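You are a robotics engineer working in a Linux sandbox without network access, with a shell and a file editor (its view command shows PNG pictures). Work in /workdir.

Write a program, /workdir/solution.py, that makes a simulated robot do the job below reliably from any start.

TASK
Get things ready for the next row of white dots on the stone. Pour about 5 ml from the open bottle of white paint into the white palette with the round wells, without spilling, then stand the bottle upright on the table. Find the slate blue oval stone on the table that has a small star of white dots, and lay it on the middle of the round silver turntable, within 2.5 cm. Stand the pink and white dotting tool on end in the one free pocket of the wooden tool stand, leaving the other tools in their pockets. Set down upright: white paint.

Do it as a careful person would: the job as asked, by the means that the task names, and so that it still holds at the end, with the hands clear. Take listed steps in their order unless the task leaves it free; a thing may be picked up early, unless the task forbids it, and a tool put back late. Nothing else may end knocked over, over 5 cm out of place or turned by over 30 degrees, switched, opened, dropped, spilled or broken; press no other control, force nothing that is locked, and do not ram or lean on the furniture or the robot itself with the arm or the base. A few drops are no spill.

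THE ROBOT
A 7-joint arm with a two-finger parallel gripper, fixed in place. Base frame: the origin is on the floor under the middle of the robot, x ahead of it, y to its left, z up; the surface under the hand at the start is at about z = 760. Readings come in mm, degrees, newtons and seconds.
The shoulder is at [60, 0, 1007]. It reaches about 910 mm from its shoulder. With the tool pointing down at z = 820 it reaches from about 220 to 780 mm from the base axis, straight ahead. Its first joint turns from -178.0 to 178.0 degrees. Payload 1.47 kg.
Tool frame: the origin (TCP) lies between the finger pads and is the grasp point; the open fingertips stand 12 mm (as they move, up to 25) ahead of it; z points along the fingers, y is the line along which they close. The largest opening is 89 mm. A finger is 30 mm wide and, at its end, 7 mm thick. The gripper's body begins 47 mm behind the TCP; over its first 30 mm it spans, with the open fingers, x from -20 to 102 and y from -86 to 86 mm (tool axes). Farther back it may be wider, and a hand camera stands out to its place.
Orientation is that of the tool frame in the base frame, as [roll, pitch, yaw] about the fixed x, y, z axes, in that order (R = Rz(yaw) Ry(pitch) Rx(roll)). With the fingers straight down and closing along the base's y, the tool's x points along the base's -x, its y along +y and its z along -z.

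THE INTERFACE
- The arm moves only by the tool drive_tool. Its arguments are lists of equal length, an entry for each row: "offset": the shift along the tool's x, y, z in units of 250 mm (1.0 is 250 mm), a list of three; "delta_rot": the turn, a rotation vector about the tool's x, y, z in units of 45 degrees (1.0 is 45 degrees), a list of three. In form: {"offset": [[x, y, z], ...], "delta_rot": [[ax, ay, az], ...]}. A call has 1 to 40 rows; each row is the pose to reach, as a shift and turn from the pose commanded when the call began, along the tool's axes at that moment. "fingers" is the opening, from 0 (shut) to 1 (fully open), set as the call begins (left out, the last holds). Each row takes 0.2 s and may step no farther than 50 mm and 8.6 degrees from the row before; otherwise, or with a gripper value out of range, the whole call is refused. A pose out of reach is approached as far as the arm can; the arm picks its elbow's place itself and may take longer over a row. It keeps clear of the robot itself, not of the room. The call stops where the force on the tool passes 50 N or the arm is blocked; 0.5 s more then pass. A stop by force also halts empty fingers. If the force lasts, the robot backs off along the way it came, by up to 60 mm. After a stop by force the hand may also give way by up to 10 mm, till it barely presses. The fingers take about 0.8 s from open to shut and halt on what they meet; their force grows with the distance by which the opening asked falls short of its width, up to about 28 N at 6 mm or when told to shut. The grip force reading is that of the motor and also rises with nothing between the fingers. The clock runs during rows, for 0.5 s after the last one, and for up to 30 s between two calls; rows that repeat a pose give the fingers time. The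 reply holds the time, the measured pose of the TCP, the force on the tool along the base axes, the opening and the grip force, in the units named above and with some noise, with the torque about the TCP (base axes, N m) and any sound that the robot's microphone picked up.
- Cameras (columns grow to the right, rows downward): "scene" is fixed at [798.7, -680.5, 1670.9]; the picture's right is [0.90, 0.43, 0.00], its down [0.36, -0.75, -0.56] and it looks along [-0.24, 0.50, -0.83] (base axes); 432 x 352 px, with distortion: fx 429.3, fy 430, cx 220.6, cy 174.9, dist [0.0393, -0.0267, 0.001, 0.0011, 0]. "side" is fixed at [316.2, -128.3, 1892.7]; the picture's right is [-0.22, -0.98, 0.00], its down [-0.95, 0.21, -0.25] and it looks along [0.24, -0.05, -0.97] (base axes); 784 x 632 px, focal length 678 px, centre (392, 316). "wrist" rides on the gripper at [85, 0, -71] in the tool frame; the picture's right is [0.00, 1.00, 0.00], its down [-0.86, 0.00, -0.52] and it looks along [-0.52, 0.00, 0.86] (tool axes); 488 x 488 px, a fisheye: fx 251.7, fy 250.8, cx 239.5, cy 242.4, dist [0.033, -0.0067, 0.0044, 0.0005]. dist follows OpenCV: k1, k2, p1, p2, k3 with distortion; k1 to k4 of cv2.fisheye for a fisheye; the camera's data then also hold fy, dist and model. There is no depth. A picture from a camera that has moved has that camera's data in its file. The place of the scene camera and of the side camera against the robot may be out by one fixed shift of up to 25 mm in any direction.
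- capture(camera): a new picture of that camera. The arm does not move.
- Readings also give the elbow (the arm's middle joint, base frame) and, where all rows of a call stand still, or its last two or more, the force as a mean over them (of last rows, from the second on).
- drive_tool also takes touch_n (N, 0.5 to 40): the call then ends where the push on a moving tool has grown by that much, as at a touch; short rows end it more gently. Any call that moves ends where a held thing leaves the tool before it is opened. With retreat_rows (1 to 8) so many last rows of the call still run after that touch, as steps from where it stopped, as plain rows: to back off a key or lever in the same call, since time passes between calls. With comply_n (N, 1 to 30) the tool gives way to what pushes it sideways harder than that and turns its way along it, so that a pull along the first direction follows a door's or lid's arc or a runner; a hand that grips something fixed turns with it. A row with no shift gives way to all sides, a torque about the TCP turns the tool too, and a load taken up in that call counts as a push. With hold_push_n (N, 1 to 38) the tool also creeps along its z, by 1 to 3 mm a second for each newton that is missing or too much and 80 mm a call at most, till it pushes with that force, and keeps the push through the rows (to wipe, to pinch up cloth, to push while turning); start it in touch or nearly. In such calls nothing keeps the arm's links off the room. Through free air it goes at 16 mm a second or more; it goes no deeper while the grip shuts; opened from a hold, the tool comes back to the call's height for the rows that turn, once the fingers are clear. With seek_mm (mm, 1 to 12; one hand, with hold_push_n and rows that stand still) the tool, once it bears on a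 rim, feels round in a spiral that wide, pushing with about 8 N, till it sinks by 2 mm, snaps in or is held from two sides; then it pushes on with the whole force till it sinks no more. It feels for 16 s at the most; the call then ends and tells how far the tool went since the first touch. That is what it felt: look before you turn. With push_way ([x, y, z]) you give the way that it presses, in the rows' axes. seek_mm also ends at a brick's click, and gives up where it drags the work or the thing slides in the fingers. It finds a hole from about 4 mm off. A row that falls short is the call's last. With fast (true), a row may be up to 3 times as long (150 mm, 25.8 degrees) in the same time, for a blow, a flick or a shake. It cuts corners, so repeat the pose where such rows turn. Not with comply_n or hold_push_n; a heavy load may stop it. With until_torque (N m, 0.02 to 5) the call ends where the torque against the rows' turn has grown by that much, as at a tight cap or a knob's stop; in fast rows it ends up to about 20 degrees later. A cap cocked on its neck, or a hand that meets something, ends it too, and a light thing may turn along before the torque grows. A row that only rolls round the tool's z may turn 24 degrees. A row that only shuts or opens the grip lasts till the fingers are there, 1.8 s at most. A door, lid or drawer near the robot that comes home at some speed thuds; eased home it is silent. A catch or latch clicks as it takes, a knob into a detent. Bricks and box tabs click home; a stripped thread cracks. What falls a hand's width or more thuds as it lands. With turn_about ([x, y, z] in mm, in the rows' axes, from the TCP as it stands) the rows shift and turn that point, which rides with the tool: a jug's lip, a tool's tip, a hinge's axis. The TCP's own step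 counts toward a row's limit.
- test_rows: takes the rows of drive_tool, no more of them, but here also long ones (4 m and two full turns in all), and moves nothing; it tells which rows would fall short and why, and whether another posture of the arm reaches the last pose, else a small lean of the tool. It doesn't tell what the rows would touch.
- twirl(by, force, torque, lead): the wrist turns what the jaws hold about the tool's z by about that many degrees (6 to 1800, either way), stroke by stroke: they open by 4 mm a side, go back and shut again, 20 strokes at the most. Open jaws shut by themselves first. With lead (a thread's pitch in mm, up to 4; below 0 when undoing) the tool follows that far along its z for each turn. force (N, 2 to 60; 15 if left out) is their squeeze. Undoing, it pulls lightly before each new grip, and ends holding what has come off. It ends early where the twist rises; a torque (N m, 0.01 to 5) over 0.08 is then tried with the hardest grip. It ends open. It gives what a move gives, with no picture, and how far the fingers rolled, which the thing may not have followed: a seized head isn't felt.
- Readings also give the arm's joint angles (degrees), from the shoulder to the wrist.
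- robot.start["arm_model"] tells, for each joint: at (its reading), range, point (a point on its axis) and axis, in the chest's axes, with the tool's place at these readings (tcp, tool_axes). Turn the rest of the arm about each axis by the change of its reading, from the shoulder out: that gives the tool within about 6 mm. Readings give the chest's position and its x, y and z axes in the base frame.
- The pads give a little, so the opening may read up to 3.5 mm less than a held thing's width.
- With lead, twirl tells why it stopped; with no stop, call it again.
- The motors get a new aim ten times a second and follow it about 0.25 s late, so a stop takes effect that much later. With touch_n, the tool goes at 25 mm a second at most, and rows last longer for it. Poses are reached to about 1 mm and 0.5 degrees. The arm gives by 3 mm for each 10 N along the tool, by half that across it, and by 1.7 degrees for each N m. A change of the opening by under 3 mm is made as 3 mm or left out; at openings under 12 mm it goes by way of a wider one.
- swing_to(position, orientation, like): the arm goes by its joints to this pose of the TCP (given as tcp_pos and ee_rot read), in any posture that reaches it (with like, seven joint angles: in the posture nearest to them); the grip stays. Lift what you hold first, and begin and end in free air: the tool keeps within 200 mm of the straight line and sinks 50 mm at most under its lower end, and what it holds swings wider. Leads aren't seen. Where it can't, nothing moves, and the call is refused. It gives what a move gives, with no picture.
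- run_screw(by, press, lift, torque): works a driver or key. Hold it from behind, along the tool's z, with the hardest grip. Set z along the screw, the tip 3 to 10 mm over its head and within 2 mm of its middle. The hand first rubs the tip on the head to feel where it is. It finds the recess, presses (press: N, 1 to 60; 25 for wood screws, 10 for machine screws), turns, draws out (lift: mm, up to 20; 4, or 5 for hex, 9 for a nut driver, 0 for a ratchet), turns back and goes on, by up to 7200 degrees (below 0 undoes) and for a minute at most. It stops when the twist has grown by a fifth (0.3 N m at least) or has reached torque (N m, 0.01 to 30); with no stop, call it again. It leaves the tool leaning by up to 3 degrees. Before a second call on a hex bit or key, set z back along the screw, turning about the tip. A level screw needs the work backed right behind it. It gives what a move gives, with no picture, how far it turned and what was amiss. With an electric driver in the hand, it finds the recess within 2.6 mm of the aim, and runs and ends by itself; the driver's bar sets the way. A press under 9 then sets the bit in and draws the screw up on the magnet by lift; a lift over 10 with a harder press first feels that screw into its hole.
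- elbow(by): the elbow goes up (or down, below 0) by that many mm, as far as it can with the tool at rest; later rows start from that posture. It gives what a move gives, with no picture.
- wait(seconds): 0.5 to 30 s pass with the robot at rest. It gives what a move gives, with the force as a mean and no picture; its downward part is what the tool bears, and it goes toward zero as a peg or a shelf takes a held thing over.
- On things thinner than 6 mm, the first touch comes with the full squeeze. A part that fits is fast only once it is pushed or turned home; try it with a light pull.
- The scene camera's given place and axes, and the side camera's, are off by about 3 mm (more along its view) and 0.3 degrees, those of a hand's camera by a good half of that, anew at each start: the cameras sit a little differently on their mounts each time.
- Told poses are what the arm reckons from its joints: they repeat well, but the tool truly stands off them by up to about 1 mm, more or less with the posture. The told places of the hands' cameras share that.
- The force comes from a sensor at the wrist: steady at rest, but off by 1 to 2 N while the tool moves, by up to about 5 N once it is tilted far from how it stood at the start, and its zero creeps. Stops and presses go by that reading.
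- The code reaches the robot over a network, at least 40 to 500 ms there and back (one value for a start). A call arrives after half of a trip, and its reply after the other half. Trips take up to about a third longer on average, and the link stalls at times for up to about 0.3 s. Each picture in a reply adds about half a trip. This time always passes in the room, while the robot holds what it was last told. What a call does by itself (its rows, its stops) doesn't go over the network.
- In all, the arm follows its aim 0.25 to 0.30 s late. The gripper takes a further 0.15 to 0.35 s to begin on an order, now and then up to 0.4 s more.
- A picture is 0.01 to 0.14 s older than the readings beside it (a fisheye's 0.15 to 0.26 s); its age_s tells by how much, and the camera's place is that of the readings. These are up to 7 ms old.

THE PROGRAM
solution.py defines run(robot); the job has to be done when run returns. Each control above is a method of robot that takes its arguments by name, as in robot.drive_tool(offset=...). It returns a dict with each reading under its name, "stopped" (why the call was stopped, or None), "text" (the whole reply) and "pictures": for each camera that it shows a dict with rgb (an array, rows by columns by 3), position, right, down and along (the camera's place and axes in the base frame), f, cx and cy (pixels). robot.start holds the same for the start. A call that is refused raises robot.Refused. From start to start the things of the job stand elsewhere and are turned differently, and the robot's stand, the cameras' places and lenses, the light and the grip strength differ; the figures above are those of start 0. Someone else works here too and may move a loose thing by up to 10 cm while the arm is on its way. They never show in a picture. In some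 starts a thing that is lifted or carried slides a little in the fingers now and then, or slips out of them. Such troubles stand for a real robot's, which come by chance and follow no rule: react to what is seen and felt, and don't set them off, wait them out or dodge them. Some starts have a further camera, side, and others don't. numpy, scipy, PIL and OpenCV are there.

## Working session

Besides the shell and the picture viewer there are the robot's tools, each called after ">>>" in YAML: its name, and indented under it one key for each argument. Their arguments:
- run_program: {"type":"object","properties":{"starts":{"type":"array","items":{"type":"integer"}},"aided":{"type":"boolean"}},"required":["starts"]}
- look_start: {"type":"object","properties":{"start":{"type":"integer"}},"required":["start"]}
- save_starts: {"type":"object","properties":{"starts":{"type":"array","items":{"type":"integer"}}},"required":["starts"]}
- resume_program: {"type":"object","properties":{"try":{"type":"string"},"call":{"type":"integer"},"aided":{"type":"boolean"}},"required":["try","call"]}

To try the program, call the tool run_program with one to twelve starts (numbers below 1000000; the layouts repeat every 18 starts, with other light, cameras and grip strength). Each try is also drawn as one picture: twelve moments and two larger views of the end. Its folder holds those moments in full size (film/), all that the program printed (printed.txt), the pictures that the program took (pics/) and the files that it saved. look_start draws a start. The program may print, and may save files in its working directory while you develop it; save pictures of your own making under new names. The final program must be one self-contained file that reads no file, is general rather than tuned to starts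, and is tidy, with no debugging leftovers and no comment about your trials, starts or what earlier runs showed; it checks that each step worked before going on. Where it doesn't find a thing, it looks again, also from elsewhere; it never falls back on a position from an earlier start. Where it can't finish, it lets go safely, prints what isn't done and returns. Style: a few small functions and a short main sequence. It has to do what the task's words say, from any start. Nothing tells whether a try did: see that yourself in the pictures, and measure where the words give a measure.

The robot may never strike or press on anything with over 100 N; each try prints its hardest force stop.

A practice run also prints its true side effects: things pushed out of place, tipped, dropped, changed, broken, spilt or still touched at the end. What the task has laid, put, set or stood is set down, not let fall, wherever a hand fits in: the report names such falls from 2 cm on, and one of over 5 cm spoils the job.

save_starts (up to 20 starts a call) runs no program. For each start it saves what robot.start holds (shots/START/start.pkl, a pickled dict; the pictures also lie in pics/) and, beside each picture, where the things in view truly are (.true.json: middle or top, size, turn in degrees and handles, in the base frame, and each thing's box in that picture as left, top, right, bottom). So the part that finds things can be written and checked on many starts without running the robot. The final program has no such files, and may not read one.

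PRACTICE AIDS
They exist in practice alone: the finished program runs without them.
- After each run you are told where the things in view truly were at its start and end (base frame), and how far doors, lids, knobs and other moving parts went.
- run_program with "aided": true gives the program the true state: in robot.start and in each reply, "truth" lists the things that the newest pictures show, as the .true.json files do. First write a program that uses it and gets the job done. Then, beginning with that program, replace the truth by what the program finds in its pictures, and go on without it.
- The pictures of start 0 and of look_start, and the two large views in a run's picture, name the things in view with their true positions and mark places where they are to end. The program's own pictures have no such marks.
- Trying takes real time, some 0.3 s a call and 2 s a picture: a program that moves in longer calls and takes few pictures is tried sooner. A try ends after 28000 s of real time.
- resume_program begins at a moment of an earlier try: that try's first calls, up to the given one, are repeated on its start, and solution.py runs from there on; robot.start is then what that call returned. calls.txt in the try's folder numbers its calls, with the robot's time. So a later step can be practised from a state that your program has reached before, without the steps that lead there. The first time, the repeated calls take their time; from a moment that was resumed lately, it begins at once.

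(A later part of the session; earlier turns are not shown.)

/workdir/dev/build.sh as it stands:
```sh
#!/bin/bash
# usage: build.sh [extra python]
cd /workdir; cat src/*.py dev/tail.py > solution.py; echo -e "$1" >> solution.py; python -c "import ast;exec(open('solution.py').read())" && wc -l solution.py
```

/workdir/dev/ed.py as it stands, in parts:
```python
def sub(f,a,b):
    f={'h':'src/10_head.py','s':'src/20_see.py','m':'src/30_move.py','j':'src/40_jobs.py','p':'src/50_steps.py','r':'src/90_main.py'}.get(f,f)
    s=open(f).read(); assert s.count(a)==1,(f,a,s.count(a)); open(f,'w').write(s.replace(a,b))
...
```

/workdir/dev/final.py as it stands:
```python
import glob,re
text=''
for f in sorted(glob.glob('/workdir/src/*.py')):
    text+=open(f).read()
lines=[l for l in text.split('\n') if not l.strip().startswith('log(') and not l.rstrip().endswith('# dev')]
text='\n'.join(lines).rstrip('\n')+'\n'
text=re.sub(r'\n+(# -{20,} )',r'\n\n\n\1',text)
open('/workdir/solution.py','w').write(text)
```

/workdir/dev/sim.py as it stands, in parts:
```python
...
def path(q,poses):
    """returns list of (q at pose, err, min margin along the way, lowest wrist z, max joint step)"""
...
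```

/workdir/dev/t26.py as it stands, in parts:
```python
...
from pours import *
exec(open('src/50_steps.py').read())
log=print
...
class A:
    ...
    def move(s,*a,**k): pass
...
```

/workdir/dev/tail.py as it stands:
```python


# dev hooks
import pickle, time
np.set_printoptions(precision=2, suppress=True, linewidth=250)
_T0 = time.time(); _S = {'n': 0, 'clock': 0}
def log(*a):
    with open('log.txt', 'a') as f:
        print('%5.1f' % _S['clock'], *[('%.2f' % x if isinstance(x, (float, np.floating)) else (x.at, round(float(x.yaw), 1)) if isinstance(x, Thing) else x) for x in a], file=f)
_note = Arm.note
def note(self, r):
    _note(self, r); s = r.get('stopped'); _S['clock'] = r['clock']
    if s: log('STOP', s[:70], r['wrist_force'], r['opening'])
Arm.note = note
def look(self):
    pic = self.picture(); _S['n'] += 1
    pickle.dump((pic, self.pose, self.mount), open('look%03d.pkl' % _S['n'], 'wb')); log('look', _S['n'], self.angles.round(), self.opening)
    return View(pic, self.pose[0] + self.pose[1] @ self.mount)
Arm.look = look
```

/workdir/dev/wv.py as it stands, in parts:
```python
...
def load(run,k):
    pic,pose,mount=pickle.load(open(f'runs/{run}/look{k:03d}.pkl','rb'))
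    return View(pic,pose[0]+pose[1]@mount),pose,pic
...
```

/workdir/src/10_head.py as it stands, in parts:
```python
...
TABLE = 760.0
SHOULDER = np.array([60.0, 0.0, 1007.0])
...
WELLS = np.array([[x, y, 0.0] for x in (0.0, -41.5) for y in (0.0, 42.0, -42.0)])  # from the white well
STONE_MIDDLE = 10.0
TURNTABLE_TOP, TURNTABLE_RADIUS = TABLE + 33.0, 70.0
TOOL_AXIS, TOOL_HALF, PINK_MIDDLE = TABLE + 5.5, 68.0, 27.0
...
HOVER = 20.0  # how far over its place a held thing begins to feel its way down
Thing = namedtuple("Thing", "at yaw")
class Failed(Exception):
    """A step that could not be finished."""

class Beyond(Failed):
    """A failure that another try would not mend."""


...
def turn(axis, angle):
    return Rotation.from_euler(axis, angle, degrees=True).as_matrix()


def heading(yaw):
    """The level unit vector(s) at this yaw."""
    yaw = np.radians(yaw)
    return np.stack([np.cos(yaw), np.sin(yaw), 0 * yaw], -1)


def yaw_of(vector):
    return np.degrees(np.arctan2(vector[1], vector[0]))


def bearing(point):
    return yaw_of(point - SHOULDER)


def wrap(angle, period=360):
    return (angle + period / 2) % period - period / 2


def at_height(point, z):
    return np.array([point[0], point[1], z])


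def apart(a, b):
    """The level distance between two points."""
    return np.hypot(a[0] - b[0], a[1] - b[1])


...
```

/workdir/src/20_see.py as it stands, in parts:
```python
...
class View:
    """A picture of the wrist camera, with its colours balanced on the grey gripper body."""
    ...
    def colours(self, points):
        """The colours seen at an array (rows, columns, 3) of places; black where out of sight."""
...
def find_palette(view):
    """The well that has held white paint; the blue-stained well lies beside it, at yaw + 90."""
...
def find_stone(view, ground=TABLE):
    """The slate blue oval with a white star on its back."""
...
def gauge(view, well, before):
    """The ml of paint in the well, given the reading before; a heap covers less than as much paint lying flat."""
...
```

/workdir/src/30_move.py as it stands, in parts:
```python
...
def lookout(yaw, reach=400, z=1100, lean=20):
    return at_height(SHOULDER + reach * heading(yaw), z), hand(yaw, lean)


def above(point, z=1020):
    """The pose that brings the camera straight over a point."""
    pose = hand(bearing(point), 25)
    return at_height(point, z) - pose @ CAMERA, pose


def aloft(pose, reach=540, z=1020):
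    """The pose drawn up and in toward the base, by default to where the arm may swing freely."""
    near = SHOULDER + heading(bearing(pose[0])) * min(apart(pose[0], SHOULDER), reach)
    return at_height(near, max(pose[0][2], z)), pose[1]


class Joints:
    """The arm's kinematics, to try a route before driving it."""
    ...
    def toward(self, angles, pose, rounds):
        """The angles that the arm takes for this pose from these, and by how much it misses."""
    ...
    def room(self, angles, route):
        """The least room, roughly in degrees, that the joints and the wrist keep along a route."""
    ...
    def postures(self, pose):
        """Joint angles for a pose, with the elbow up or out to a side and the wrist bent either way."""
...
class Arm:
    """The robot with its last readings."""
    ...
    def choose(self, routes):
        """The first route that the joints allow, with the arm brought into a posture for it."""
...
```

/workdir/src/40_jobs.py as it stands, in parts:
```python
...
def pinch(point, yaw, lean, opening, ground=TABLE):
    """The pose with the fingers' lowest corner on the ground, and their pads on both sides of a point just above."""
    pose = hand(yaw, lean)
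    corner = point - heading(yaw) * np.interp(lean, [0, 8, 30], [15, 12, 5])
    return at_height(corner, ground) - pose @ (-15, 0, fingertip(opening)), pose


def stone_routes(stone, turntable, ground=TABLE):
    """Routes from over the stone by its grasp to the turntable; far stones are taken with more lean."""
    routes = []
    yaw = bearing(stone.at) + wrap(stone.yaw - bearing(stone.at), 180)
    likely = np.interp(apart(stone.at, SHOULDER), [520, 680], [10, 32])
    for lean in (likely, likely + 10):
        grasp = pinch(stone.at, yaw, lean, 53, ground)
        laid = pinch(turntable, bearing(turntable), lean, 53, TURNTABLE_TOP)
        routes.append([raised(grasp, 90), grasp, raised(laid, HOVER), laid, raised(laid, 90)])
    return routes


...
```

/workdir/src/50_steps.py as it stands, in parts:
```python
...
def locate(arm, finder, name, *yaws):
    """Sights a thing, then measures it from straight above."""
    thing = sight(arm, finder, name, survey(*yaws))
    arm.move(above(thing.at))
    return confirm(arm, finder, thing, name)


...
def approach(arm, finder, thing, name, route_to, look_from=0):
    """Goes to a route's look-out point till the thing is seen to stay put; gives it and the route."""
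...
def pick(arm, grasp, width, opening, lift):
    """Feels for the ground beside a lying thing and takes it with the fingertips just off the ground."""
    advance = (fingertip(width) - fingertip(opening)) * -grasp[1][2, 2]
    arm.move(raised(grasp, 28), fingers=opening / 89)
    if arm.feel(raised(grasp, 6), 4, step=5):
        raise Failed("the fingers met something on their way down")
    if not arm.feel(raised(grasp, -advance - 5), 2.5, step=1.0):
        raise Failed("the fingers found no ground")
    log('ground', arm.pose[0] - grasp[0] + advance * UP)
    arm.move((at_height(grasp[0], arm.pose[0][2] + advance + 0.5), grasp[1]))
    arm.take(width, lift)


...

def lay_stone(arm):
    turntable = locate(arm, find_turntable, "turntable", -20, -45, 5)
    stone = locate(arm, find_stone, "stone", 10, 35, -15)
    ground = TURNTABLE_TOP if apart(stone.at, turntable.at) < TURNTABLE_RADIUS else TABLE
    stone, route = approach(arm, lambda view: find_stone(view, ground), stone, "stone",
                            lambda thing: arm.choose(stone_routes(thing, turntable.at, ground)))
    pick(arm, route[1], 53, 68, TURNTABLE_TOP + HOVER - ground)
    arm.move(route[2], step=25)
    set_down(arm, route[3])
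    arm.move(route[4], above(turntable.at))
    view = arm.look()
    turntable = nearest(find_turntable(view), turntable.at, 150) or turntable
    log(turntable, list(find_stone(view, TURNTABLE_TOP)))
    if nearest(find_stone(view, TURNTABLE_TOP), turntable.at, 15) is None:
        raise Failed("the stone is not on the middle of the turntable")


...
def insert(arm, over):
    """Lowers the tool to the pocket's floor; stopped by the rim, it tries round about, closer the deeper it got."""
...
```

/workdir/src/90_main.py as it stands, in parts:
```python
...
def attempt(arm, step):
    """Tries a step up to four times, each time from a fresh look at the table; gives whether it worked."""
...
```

```bash
cd /workdir; python - <<'EOF'
import json,glob
seen=set()
for f in sorted(glob.glob('shots/*/pics/*.true.json'))[:60]:
    d=json.load(open(f))
    L=d if isinstance(d,list) else d.get('things',d)
    for t in (L if isinstance(L,list) else L.values()):
        if 'slate' in t.get('name',''):
            s=str(t.get('size'))
            if s not in seen: seen.add(s); print(f,t)
EOF
cat > dev/wells.py <<'EOF'
# wells.py RUNGLOB : the last pour looks of final-build runs, from pics/
import sys,glob,json,os; sys.path.insert(0,'dev')
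from wv import *
def loadp(f):
    p=json.load(open(f[:-4]+'.json')); p['rgb']=np.array(Image.open(f).convert('RGB')); return View(p,np.array(p['position'],float))
def rect(v,c,half=24,step=0.32):
    far=yaw_of(c-v.eye); x,y=np.meshgrid(*[np.arange(-half,half,step)]*2)
    return v.colours(c+np.dstack([-y,-x,0*x])@turn('z',far).T)
n=8; rows=[]
for d in sorted(glob.glob('runs/'+sys.argv[1]+'*')):
    fs=sorted(glob.glob(d+'/pics/*_wrist.png')); V=[loadp(f) for f in fs]
    low=[k for k,v in enumerate(V) if v.eye[2]<TABLE+190]
    # longest run of nearly equal camera places
    best=[];cur=[0]
    for k in range(1,len(V)):
        if np.linalg.norm(V[k].eye-V[k-1].eye)<45: cur.append(k)
        else: cur=[k]
        if len(cur)>len(best): best=list(cur)
    well=None
    for k in range(best[0]-1,0,-1):
        w=next(find_palette(V[k]),None)
        if w: well=w.at; break
    row=[];g=[];b=0
    for k in best[-n:]:
        try: b=gauge(V[k],well,b)
        except Failed: b=-1
        g.append(round(float(b),1))
        im=rect(V[k],well,26,0.38); lo,hi=np.percentile(im,[0.5,90]); im=Image.fromarray(np.clip((im-lo*.8)/(hi*1.15-lo*.8)*255,0,255).astype('u1'))
        ImageDraw.Draw(im).text((1,123),f'{d[14:]}:{os.path.basename(fs[k])[:3]} {b:.1f}',fill=(255,255,0)); row.append(im)
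    print(d,len(best),g); rows.append(row)
w,h=rows[0][0].size; M=Image.new('RGB',(w*n,h*len(rows)))
for j,row in enumerate(rows):
    for k,i in enumerate(row): M.paste(i,(w*k,h*j))
M.save('v/m.png')
EOF
python dev/wells.py 046
```

```text
shots/0/pics/000_scene.true.json {'name': 'slate blue oval stone', 'centre': [622.0, -18.0, 770.0], 'size': [53.0, 83.0, 18.0], 'yaw': -87.0, 'tilt': 0, 'foot_top_z': [761.0, 779.0], 'box': [258, 142, 289, 163]}
runs/046_start1051 21 [0.8, 1.2, 2.0, 2.4, 3.2, 3.7, 4.0, 4.7]
runs/046_start1052 28 [1.1, 1.6, 2.4, 2.6, 3.2, 4.0, 3.5, 5.8]
runs/046_start1053 23 [1.2, 1.9, 2.5, 2.6, 3.2, 4.3, 4.5, 5.0]
runs/046_start1054 33 [1.6, 2.0, 2.1, 2.6, 3.2, 3.7, 3.7, 5.0]
runs/046_start1055 26 [0.8, 1.1, 1.9, 2.4, 2.6, 3.3, 3.7, 4.5]
runs/046_start1056 20 [1.5, 2.0, 2.5, 3.0, 3.3, 4.0, 5.2, 4.7]
runs/046_start1057 20 [1.3, 2.0, 2.4, 3.0, 3.5, 4.0, 5.0, 5.2]
runs/046_start1058 26 [0.0, 0.0, 0.8, 1.3, 1.8, 2.3, 2.8, 4.5]
runs/046_start1059 34 [0.0, 1.8, 2.3, 2.4, 3.0, 3.7, 3.7, 5.4]
runs/046_start1060 33 [1.1, 1.7, 2.3, 2.4, 3.0, 3.2, 3.3, 4.5]
runs/046_start1061 26 [0.9, 1.2, 1.8, 2.3, 2.9, 3.7, 4.0, 5.0]
runs/046_start1062 39 [0.0, 0.5, 0.0, 1.2, 2.4, 2.6, 3.5, 4.3]
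```

View /workdir/v/m.png

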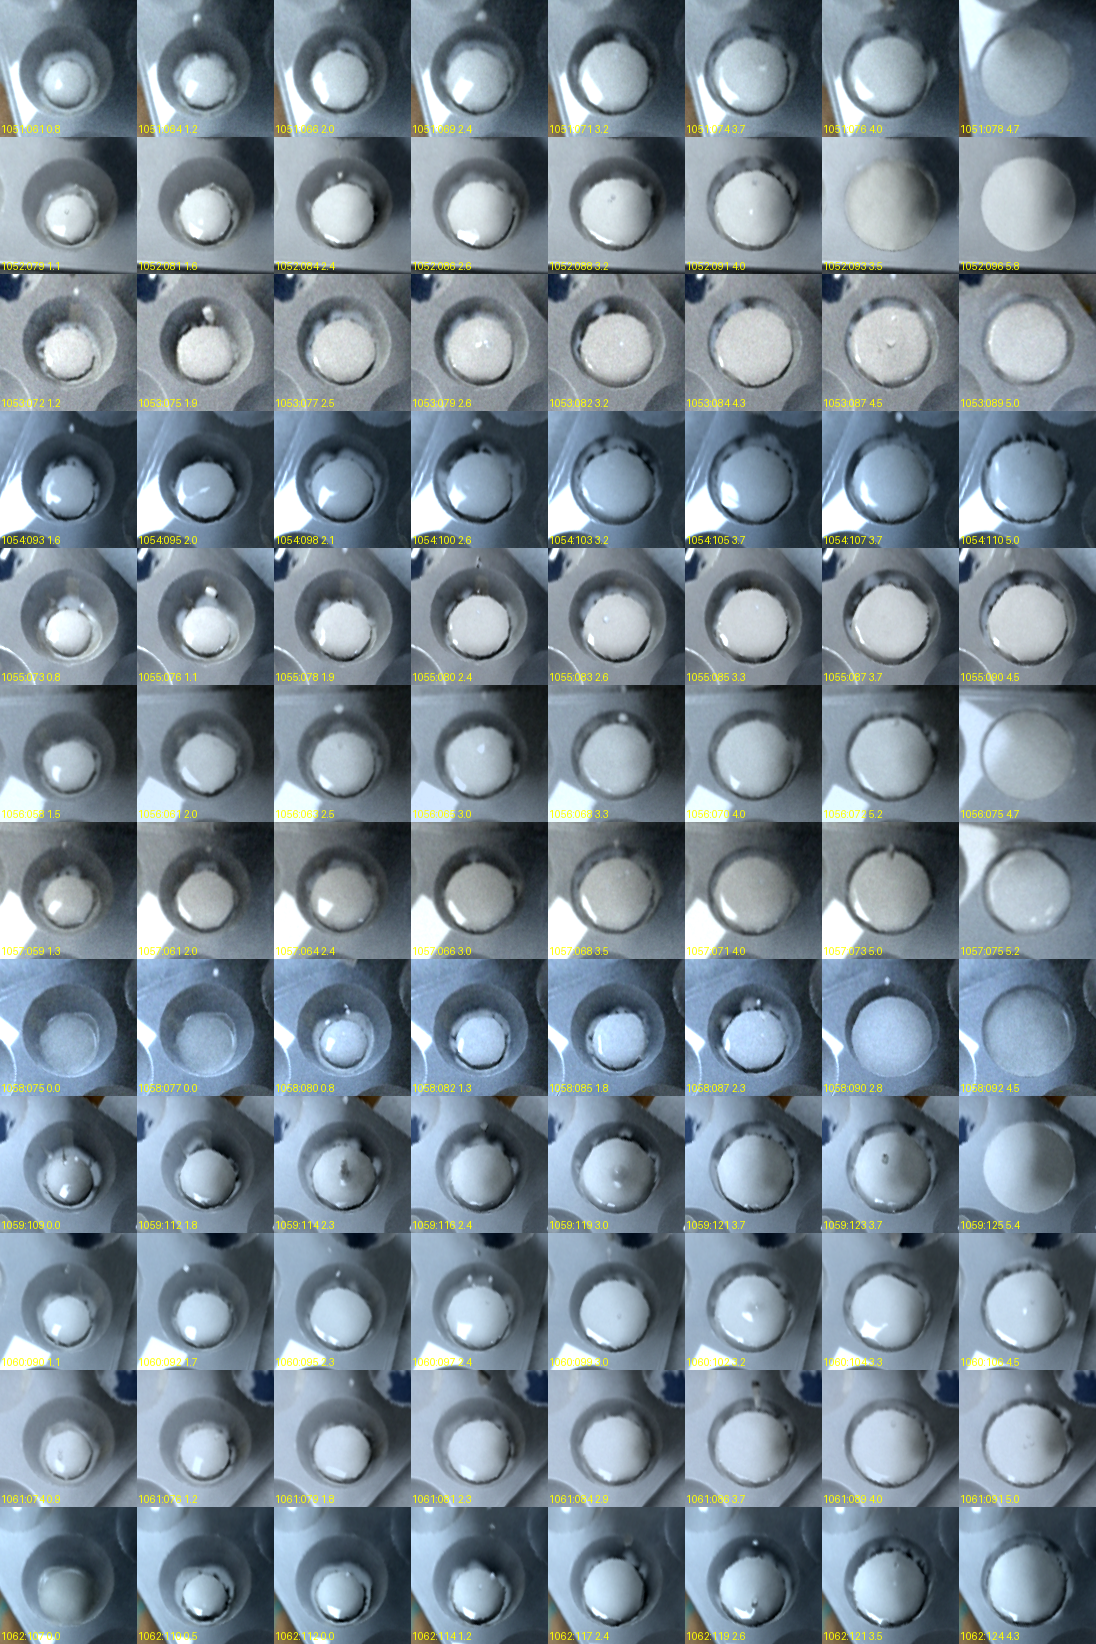

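```bash
cd /workdir; python - <<'EOF'
import re
def sub(f,a,b):
    s=open(f).read(); assert s.count(a)==1,(f,a,s.count(a)); open(f,'w').write(s.replace(a,b))
sub('src/10_head.py','STONE_MIDDLE = 10.0\n','STONE_LENGTH, STONE_WIDTH, STONE_MIDDLE = 83.0, 53.0, 10.0\n')
sub('src/10_head.py','''class Beyond(Failed):''','''class Blocked(Failed):
    """The fingers found no room beside a thing."""


class Beyond(Failed):''')
sub('src/40_jobs.py','''def stone_routes(stone, turntable, ground=TABLE):
    """Routes from over the stone by its grasp to the turntable; far stones are taken with more lean."""
    routes = []
    yaw = bearing(stone.at) + wrap(stone.yaw - bearing(stone.at), 180)
    likely = np.interp(apart(stone.at, SHOULDER), [520, 680], [10, 32])
    for lean in (likely, likely + 10):
        grasp = pinch(stone.at, yaw, lean, 53, ground)
        laid = pinch(turntable, bearing(turntable), lean, 53, TURNTABLE_TOP)
''','''def stone_routes(stone, span, ground, turntable):
    """Routes from over the stone by a grasp of this span to the turntable; far stones are taken with more lean."""
    routes = []
    yaw = bearing(stone.at) + wrap(stone.yaw + (90 if span == STONE_LENGTH else 0) - bearing(stone.at), 180)
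    likely = np.interp(apart(stone.at, SHOULDER), [520, 680], [10, 32])
    for lean in (likely, likely + 10):
        grasp = pinch(stone.at, yaw, lean, span, ground)
        laid = pinch(turntable, bearing(turntable), lean, span, TURNTABLE_TOP)
''')
sub('src/50_steps.py','''raise Failed("the fingers met something on their way down")''','''raise Blocked("the fingers met something on their way down")''')
sub('src/50_steps.py','''def lay_stone(arm):
    turntable = locate(arm, find_turntable, "turntable", -20, -45, 5)
    stone = locate(arm, find_stone, "stone", 10, 35, -15)
    ground = TURNTABLE_TOP if apart(stone.at, turntable.at) < TURNTABLE_RADIUS else TABLE
    stone, route = approach(arm, lambda view: find_stone(view, ground), stone, "stone",
                            lambda thing: arm.choose(stone_routes(thing, turntable.at, ground)))
    pick(arm, route[1], 53, 68, TURNTABLE_TOP + HOVER - ground)
''','''def take_stone(arm, turntable):
    """Lifts the stone by its sides or, where a finger finds no room there, by its ends; gives the route."""
    stone = locate(arm, find_stone, "stone", 10, 35, -15)
    ground = TURNTABLE_TOP if apart(stone.at, turntable) < TURNTABLE_RADIUS else TABLE
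    for span, opening in ((STONE_WIDTH, 68), (STONE_LENGTH, 89)):
        stone, route = approach(arm, lambda view: find_stone(view, ground), stone, "stone",
                                lambda thing: arm.choose(stone_routes(thing, span, ground, turntable)))
        try:
            pick(arm, route[1], span, opening, TURNTABLE_TOP + HOVER - ground)
            return route
        except Blocked:
            arm.move(route[0], step=20)
    raise Failed("the fingers find no room beside the stone")


def lay_stone(arm):
    turntable = locate(arm, find_turntable, "turntable", -20, -45, 5)
    route = take_stone(arm, turntable.at)
''')
EOF
cat >> dev/tail.py <<'EOF'

def run(robot):
    arm = Arm(robot)
    for step in STEPS:
        print(step.__name__, attempt(arm, step))
EOF
cat > dev/reach_stone.py <<'EOF'
import sys; sys.path.insert(0,'dev')
from wv import *
start=pickle.load(open('shots/0/start.pkl','rb')); J=Joints(start)
for tt in ([580,-120],[630,-170],[580,-420],[630,-70]):
    tt=np.array(tt+[793.]); out=[]
    for a in range(0,181,30):
        at=at_height(tt+100*heading(a),770); st=Thing(at,a+90)
        q=J.toward(np.array([10,-30,0,130,0,60,0]),lookout(10),20)[0]; q=J.toward(q,above(at),30)[0]
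        r=[]
        for span in (STONE_WIDTH,STONE_LENGTH):
            R=stone_routes(st,span,TABLE,tt)
            r.append(round(max([J.room(q,x) for x in R]+[J.room(p,x) for x in R for p in J.postures(aloft(x[0]))])))
        out.append((a,*r))
    print(tt,out)
EOF
python dev/reach_stone.py; dev/build.sh "STEPS=[lay_stone]"
```

```text
[ 580. -120.  793.] [(0, 20, 20), (30, 20, 20), (60, 20, 20), (90, 20, 20), (120, 20, 20), (150, 20, 20), (180, 20, 20)]
[ 630. -170.  793.] [(0, 20, 20), (30, 20, 20), (60, 20, 20), (90, 20, 20), (120, 20, 20), (150, 20, 20), (180, 20, 20)]
[ 580. -420.  793.] [(0, 20, 20), (30, 20, 20), (60, 20, 20), (90, 20, 20), (120, 20, 20), (150, 20, 20), (180, 20, 20)]
[630. -70. 793.] [(0, 20, 20), (30, 20, 20), (60, 20, 20), (90, 20, 20), (120, 20, 20), (150, 20, 20), (180, 20, 20)]
928 solution.py
```

>>> resume_program:
  try: "046_start1052"
  call: 108

```text
start 1052: the program ran to its end; ended at 268 s after 32 calls; force stops 0; side effects: none; picture: runs/047_start1052/film.png
truly, at the start (base frame, mm): white paint bottle middle [431.0, 351.0, 810.0], turned -100.0 degrees; paint palette middle [724.0, 189.0, 767.0], turned 112.0 degrees; craft table top [620.0, 150.0, 760.0], turned -90.0 degrees; slate blue oval stone middle [527.0, 163.0, 770.0], turned -87.0 degrees; turntable top top [580.0, -120.0, 793.0], turned -90.0 degrees; pink and white dotting tool middle [703.0, 94.0, 766.0], turned 4.0 degrees; free tool stand pocket top [862.0, 42.0, 768.0], turned -90.0 degrees; paint bottle cap middle [410.0, 400.0, 767.0], turned -90.0 degrees; small mixing cup middle [545.0, 495.0, 780.0], turned -90.0 degrees; blue paint pot middle [610.0, 400.0, 774.0], turned -90.0 degrees; left table drawer middle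 [419.0, 530.0, 659.0], slid to 0.0 (shut 0.0, open 320.0)
truly, at the end (base frame, mm): white paint bottle middle [430.0, 352.0, 810.0], turned -95.0 degrees; paint palette middle [724.0, 189.0, 767.0], turned 112.0 degrees; craft table top [620.0, 150.0, 760.0], turned -90.0 degrees; slate blue oval stone middle [581.0, -121.0, 802.0], turned -14.0 degrees; turntable top top [580.0, -121.0, 793.0], turned -97.0 degrees; pink and white dotting tool middle [703.0, 94.0, 766.0], turned 4.0 degrees; free tool stand pocket top [862.0, 42.0, 768.0], turned -90.0 degrees; turntable plate middle [580.0, -121.0, 788.0], turned to -7.3 degrees (shut 0.0, open 360.0); paper towel middle [638.0, 162.0, 760.0], its own corners [[507.0, 310.0, 760.0], [489.0, 31.0, 760.0], [769.0, 13.0, 760.0], [787.0, 293.0, 760.0]], 100% lying open; cotton swab middle [641.0, -35.0, 762.0], turned -100.0 degrees; cotton swab middle [663.0, -35.0, 762.0], turned -93.0 degrees; cotton swab middle [685.0, -35.0, 762.0], turned -86.0 degrees; work lamp head middle [860.0, 197.0, 1171.0], turned to -0.0 degrees (shut -40.0, open 40.0)
truly, parts that move: left table drawer slides from 0 (shut) to 320 (open) mm: 0 at the start, 0 to 0 on the way, 0 at the end; turntable plate turns from 0 (shut) to 360 (open) degrees: -0 at the start, -8.1 to -0 on the way, -7.3 at the end; work lamp head turns from -40 (shut) to 40 (open) degrees: -0 at the start, -0 to -0 on the way, -0 at the end
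lay_stone True
```

```bash
cd /workdir; cat runs/047_start1052/log.txt | grep -v look; dev/build.sh "STEPS=[lay_stone]" && sed -i 's/for span, opening in ((STONE_WIDTH, 68), (STONE_LENGTH, 89)):/for span, opening in ((STONE_LENGTH, 89),):/' solution.py && grep -n "for span, opening" solution.py
```

```text
214.5 turntable (array([ 580.14, -120.74,  793.  ]), 0.0)
221.8 stone (array([577.82, -17.14, 770.  ]), -155.5)
225.1 stone (array([577.08, -16.75, 770.  ]), -155.2)
229.0 STOP stopped in row 2: the force on the tool changed by as much as was aske [0.2, 0.2, 1.8] 68.00
235.1 stone (array([576.66, -16.49, 770.  ]), -155.5)
242.9 STOP stopped in row 12: the force on the tool changed by as much as was ask [-0.3, 0.0, 1.8] 88.90
242.9 ground [0.65 0.33 0.25]
246.9 gripped 83.20
256.6 STOP stopped in row 16: the force on the tool changed by as much as was ask [0.8, 0.3, 1.0] 83.20
256.6 set down [ 0.37 -0.41  0.72]
261.1 (array([ 580.02, -121.12,  793.  ]), 0.0) [Thing(at=array([ 580.34, -121.92,  803.  ]), yaw=np.float64(75.62158250197173))]
928 solution.py
777:    for span, opening in ((STONE_LENGTH, 89),):
```

>>> run_program:
  starts: [1051,1053,1058,1061,1062]
  aided: true

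```text
start 1051: the program ran to its end; ended at 84 s after 47 calls; force stops 0; side effects: none; picture: runs/048_start1051/film.png
truly, at the start (base frame, mm): white paint bottle middle [434.0, 166.0, 810.0], turned 71.0 degrees; paint palette middle [618.0, 272.0, 767.0], turned 49.0 degrees; craft table top [620.0, 150.0, 760.0], turned -90.0 degrees; slate blue oval stone middle [766.0, 263.0, 770.0], turned -87.0 degrees; turntable top top [580.0, -120.0, 793.0], turned -90.0 degrees; pink and white dotting tool middle [703.0, 94.0, 766.0], turned 4.0 degrees; free tool stand pocket top [862.0, 42.0, 768.0], turned -90.0 degrees; paint bottle cap middle [410.0, 400.0, 767.0], turned -90.0 degrees; paper towel middle [638.0, 162.0, 760.0], its own corners [[507.0, 310.0, 760.0], [489.0, 31.0, 760.0], [769.0, 13.0, 760.0], [787.0, 293.0, 760.0]], 100% lying open; blue paint pot middle [610.0, 400.0, 774.0], turned -90.0 degrees
truly, at the end (base frame, mm): white paint bottle middle [434.0, 166.0, 810.0], turned 71.0 degrees; paint palette middle [618.0, 272.0, 767.0], turned 49.0 degrees; craft table top [620.0, 150.0, 760.0], turned -90.0 degrees; slate blue oval stone middle [766.0, 263.0, 770.0], turned -87.0 degrees; turntable top top [580.0, -120.0, 793.0], turned -90.0 degrees; pink and white dotting tool middle [703.0, 94.0, 766.0], turned 4.0 degrees; free tool stand pocket top [862.0, 42.0, 768.0], turned -90.0 degrees; turntable plate middle [580.0, -120.0, 788.0], turned to -0.0 degrees (shut 0.0, open 360.0); paper towel middle [638.0, 162.0, 760.0], its own corners [[507.0, 310.0, 760.0], [489.0, 31.0, 760.0], [769.0, 13.0, 760.0], [787.0, 293.0, 760.0]], 100% lying open; cotton swab middle [641.0, -35.0, 762.0], turned -100.0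 degrees; cotton swab middle [663.0, -35.0, 762.0], turned -93.0 degrees; cotton swab middle [685.0, -35.0, 762.0], turned -86.0 degrees; work lamp head middle [860.0, 197.0, 1171.0], turned to -0.0 degrees (shut -40.0, open 40.0)
truly, parts that move: turntable plate turns from 0 (shut) to 360 (open) degrees: -0 at the start, -0 to -0 on the way, -0 at the end; work lamp head turns from -40 (shut) to 40 (open) degrees: -0 at the start, -0 to -0 on the way, -0 at the end
Step broken off: it is out of the arm's reach.
Step broken off: it is out of the arm's reach.
Step broken off: it is out of the arm's reach.
Step broken off: it is out of the arm's reach.
lay_stone False

start 1053: the program ran to its end; ended at 50 s after 29 calls; force stops 0; side effects: none; picture: runs/048_start1053/film.png
truly, at the start (base frame, mm): white paint bottle middle [461.0, 548.0, 810.0], turned 165.0 degrees; paint palette middle [542.0, 266.0, 767.0], turned -103.0 degrees; craft table top [620.0, 250.0, 760.0], turned -90.0 degrees; slate blue oval stone middle [521.0, 402.0, 769.0], turned -87.0 degrees; turntable top top [580.0, -20.0, 793.0], turned -90.0 degrees; pink and white dotting tool middle [703.0, 194.0, 766.0], turned 4.0 degrees; free tool stand pocket top [862.0, 142.0, 768.0], turned -90.0 degrees; paint bottle cap middle [410.0, 500.0, 767.0], turned -90.0 degrees
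truly, at the end (base frame, mm): white paint bottle middle [461.0, 548.0, 810.0], turned 165.0 degrees; paint palette middle [542.0, 266.0, 767.0], turned -103.0 degrees; craft table top [620.0, 250.0, 760.0], turned -90.0 degrees; slate blue oval stone middle [582.0, -21.0, 802.0], turned 179.0 degrees; turntable top top [580.0, -20.0, 793.0], turned -89.0 degrees; pink and white dotting tool middle [703.0, 196.0, 766.0], turned 4.0 degrees; free tool stand pocket top [862.0, 142.0, 768.0], turned -90.0 degrees; turntable plate middle [580.0, -20.0, 788.0], turned to 1.1 degrees (shut 0.0, open 360.0); painting turntable middle [580.0, -20.0, 770.0], turned -90.0 degrees; cotton swab middle [641.0, 65.0, 762.0], turned -100.0 degrees; cotton swab middle [663.0, 65.0, 762.0], turned -93.0 degrees; cotton swab middle [685.0, 65.0, 762.0], turned -86.0 degrees; black round stone middle [550.0, -180.0, 770.0], turned -82.0 degrees; rinsing water cup middle [750.0, 15.0, 798.0], turned -90.0 degrees; paper towel middle [638.0, 262.0, 760.0], its own corners [[507.0, 410.0, 760.0], [490.0, 131.0, 760.0], [769.0, 113.0, 760.0], [786.0, 393.0, 760.0]], 100% lying open
truly, parts that move: turntable plate turns from 0 (shut) to 360 (open) degrees: -0 at the start, -0 to 1.1 on the way, 1.1 at the end
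lay_stone True

start 1058: the program ran to its end; ended at 63 s after 27 calls; force stops 0; side effects: none; picture: runs/048_start1058/film.png
truly, at the start (base frame, mm): white paint bottle middle [360.0, 503.0, 810.0], turned -47.0 degrees; paint palette middle [579.0, 312.0, 767.0], turned -29.0 degrees; craft table top [670.0, 200.0, 760.0], turned -90.0 degrees; slate blue oval stone middle [727.0, 267.0, 770.0], turned -87.0 degrees; turntable top top [630.0, -70.0, 793.0], turned -90.0 degrees; pink and white dotting tool middle [753.0, 144.0, 766.0], turned 4.0 degrees; free tool stand pocket top [912.0, 92.0, 768.0], turned -90.0 degrees; turntable plate middle [630.0, -70.0, 788.0], turned to -0.0 degrees (shut 0.0, open 360.0); painting turntable middle [630.0, -70.0, 770.0], turned -90.0 degrees; black round stone middle [600.0, -230.0, 770.0], turned -82.0 degrees; cotton swab middle [691.0, 15.0, 762.0], turned -100.0 degrees; cotton swab middle [713.0, 15.0, 762.0], turned -93.0 degrees; cotton swab middle [735.0, 15.0, 762.0], turned -86.0 degrees; right table drawer middle [469.0, -180.0, 659.0], slid to 0.0 (shut 0.0, open 320.0); teal oval stone middle [595.0, -330.0, 769.0], turned -10.0 degrees; rinsing water cup middle [800.0, -35.0, 798.0], turned -90.0 degrees
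truly, at the end (base frame, mm): white paint bottle middle [360.0, 503.0, 810.0], turned -47.0 degrees; paint palette middle [579.0, 312.0, 767.0], turned -29.0 degrees; craft table top [670.0, 200.0, 760.0], turned -90.0 degrees; slate blue oval stone middle [632.0, -70.0, 802.0], turned 173.0 degrees; turntable top top [630.0, -70.0, 793.0], turned -90.0 degrees; pink and white dotting tool middle [753.0, 147.0, 766.0], turned 4.0 degrees; free tool stand pocket top [912.0, 92.0, 768.0], turned -90.0 degrees; turntable plate middle [630.0, -70.0, 788.0], turned to 0.4 degrees (shut 0.0, open 360.0); painting turntable middle [630.0, -70.0, 770.0], turned -90.0 degrees; cotton swab middle [691.0, 15.0, 762.0], turned -100.0 degrees; cotton swab middle [713.0, 15.0, 762.0], turned -93.0 degrees; paper towel middle [688.0, 212.0, 760.0], its own corners [[557.0, 360.0, 760.0], [540.0, 81.0, 760.0], [819.0, 63.0, 760.0], [837.0, 343.0, 760.0]], 100% lying open; cotton swab middle [735.0, 15.0, 762.0], turned -86.0 degrees
truly, parts that move: turntable plate turns from 0 (shut) to 360 (open) degrees: -0 at the start, -0 to 0.4 on the way, 0.4 at the end; right table drawer slides from 0 (shut) to 320 (open) mm: 0 at the start, 0 to 0 on the way, 0 at the end
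lay_stone True

start 1061: the program ran to its end; ended at 58 s after 27 calls; force stops 0; side effects: none; picture: runs/048_start1061/film.png
truly, at the start (base frame, mm): white paint bottle middle [279.0, 410.0, 810.0], turned -54.0 degrees; paint palette middle [760.0, 172.0, 767.0], turned 161.0 degrees; craft table top [620.0, 100.0, 760.0], turned -90.0 degrees; slate blue oval stone middle [742.0, -11.0, 770.0], turned -87.0 degrees; turntable top top [580.0, -170.0, 793.0], turned -90.0 degrees; pink and white dotting tool middle [703.0, 44.0, 766.0], turned 4.0 degrees; free tool stand pocket top [862.0, -8.0, 768.0], turned -90.0 degrees; turntable plate middle [580.0, -170.0, 788.0], turned to -0.0 degrees (shut 0.0, open 360.0); painting turntable middle [580.0, -170.0, 770.0], turned -90.0 degrees; cotton swab middle [641.0, -85.0, 762.0], turned -100.0 degrees; cotton swab middle [663.0, -85.0, 762.0], turned -93.0 degrees; paper towel middle [638.0, 112.0, 760.0], its own corners [[507.0, 260.0, 760.0], [489.0, -19.0, 760.0], [769.0, -37.0, 760.0], [787.0, 243.0, 760.0]], 100% lying open; cotton swab middle [685.0, -85.0, 762.0], turned -86.0 degrees; rinsing water cup middle [750.0, -135.0, 798.0], turned -90.0 degrees; black round stone middle [550.0, -330.0, 770.0], turned -82.0 degrees; green and white dotting tool middle [864.0, 24.0, 836.0], turned -43.0 degrees
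truly, at the end (base frame, mm): white paint bottle middle [279.0, 410.0, 810.0], turned -54.0 degrees; paint palette middle [760.0, 172.0, 767.0], turned 161.0 degrees; craft table top [620.0, 100.0, 760.0], turned -90.0 degrees; slate blue oval stone middle [581.0, -169.0, 802.0], turned -18.0 degrees; turntable top top [580.0, -170.0, 793.0], turned -89.0 degrees; pink and white dotting tool middle [703.0, 46.0, 766.0], turned 4.0 degrees; free tool stand pocket top [862.0, -8.0, 768.0], turned -90.0 degrees; paper towel middle [638.0, 112.0, 760.0], its own corners [[507.0, 260.0, 760.0], [489.0, -19.0, 760.0], [769.0, -37.0, 760.0], [787.0, 243.0, 760.0]], 100% lying open; turntable plate middle [580.0, -170.0, 788.0], turned to 1.2 degrees (shut 0.0, open 360.0); cotton swab middle [641.0, -85.0, 762.0], turned -100.0 degrees; work lamp head middle [860.0, 147.0, 1171.0], turned to -0.0 degrees (shut -40.0, open 40.0); cotton swab middle [663.0, -85.0, 762.0], turned -93.0 degrees; painting turntable middle [580.0, -170.0, 770.0], turned -90.0 degrees; paint bottle cap middle [410.0, 350.0, 767.0], turned -90.0 degrees; cotton swab middle [685.0, -85.0, 762.0], turned -86.0 degrees
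truly, parts that move: turntable plate turns from 0 (shut) to 360 (open) degrees: -0 at the start, -0 to 1.2 on the way, 1.2 at the end; work lamp head turns from -40 (shut) to 40 (open) degrees: -0 at the start, -0 to -0 on the way, -0 at the end
lay_stone True

start 1062: the program ran to its end; ended at 61 s after 27 calls; force stops 0; side effects: none; picture: runs/048_start1062/film.png
truly, at the start (base frame, mm): white paint bottle middle [279.0, 112.0, 810.0], turned 57.0 degrees; paint palette middle [766.0, -8.0, 766.0], turned 37.0 degrees; craft table top [620.0, -150.0, 760.0], turned -90.0 degrees; slate blue oval stone middle [622.0, -18.0, 770.0], turned -87.0 degrees; turntable top top [580.0, -420.0, 793.0], turned -90.0 degrees; pink and white dotting tool middle [703.0, -206.0, 766.0], turned 4.0 degrees; free tool stand pocket top [862.0, -258.0, 768.0], turned -90.0 degrees; turntable plate middle [580.0, -420.0, 788.0], turned to -0.0 degrees (shut 0.0, open 360.0); painting turntable middle [580.0, -420.0, 770.0], turned -90.0 degrees; cotton swab middle [641.0, -335.0, 762.0], turned -100.0 degrees; cotton swab middle [663.0, -335.0, 762.0], turned -93.0 degrees; black round stone middle [550.0, -580.0, 770.0], turned -82.0 degrees; paper towel middle [638.0, -138.0, 760.0], its own corners [[507.0, 11.0, 760.0], [489.0, -269.0, 760.0], [769.0, -287.0, 760.0], [787.0, -7.0, 760.0]], 100% lying open; cotton swab middle [685.0, -335.0, 762.0], turned -86.0 degrees
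truly, at the end (base frame, mm): white paint bottle middle [279.0, 112.0, 810.0], turned 57.0 degrees; paint palette middle [766.0, -8.0, 766.0], turned 37.0 degrees; craft table top [620.0, -150.0, 760.0], turned -90.0 degrees; slate blue oval stone middle [579.0, -418.0, 802.0], turned -39.0 degrees; turntable top top [580.0, -420.0, 793.0], turned -89.0 degrees; pink and white dotting tool middle [703.0, -206.0, 766.0], turned 4.0 degrees; free tool stand pocket top [862.0, -258.0, 768.0], turned -90.0 degrees; paint bottle cap middle [410.0, 100.0, 767.0], turned -90.0 degrees; small mixing cup middle [545.0, 195.0, 780.0], turned -90.0 degrees; blue paint pot middle [610.0, 100.0, 774.0], turned -90.0 degrees; pink pot lid middle [650.0, 185.0, 784.0], turned -90.0 degrees; paint bottle cap middle [750.0, 140.0, 856.0], turned -105.0 degrees; pink paint pot middle [650.0, 185.0, 773.0], turned -90.0 degrees; bare oval cement stone middle [550.0, 310.0, 769.0], turned -102.0 degrees; wooden stirring stick middle [603.0, 270.0, 761.0], turned -94.0 degrees; teal pot lid middle [665.0, 260.0, 784.0], turned -90.0 degrees
truly, parts that move: turntable plate turns from 0 (shut) to 360 (open) degrees: -0 at the start, -0 to 0.9 on the way, 0.8 at the end; work lamp head turns from -40 (shut) to 40 (open) degrees: -0 at the start, -0 to -0 on the way, -0 at the end
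lay_stone True
```

```bash
cd /workdir; python dev/final.py; wc -l solution.py; awk 'length>120{print FILENAME": "FNR}' solution.py; python -c "exec(open('solution.py').read()); print('ok')"; grep -n -E "open\(|pickle|truth|^\s*log\(|STEPS|# dev" solution.py; grep -n "for span, opening" solution.py
```

```text
892 solution.py
ok
770:    for span, opening in ((STONE_WIDTH, 68), (STONE_LENGTH, 89)):
```

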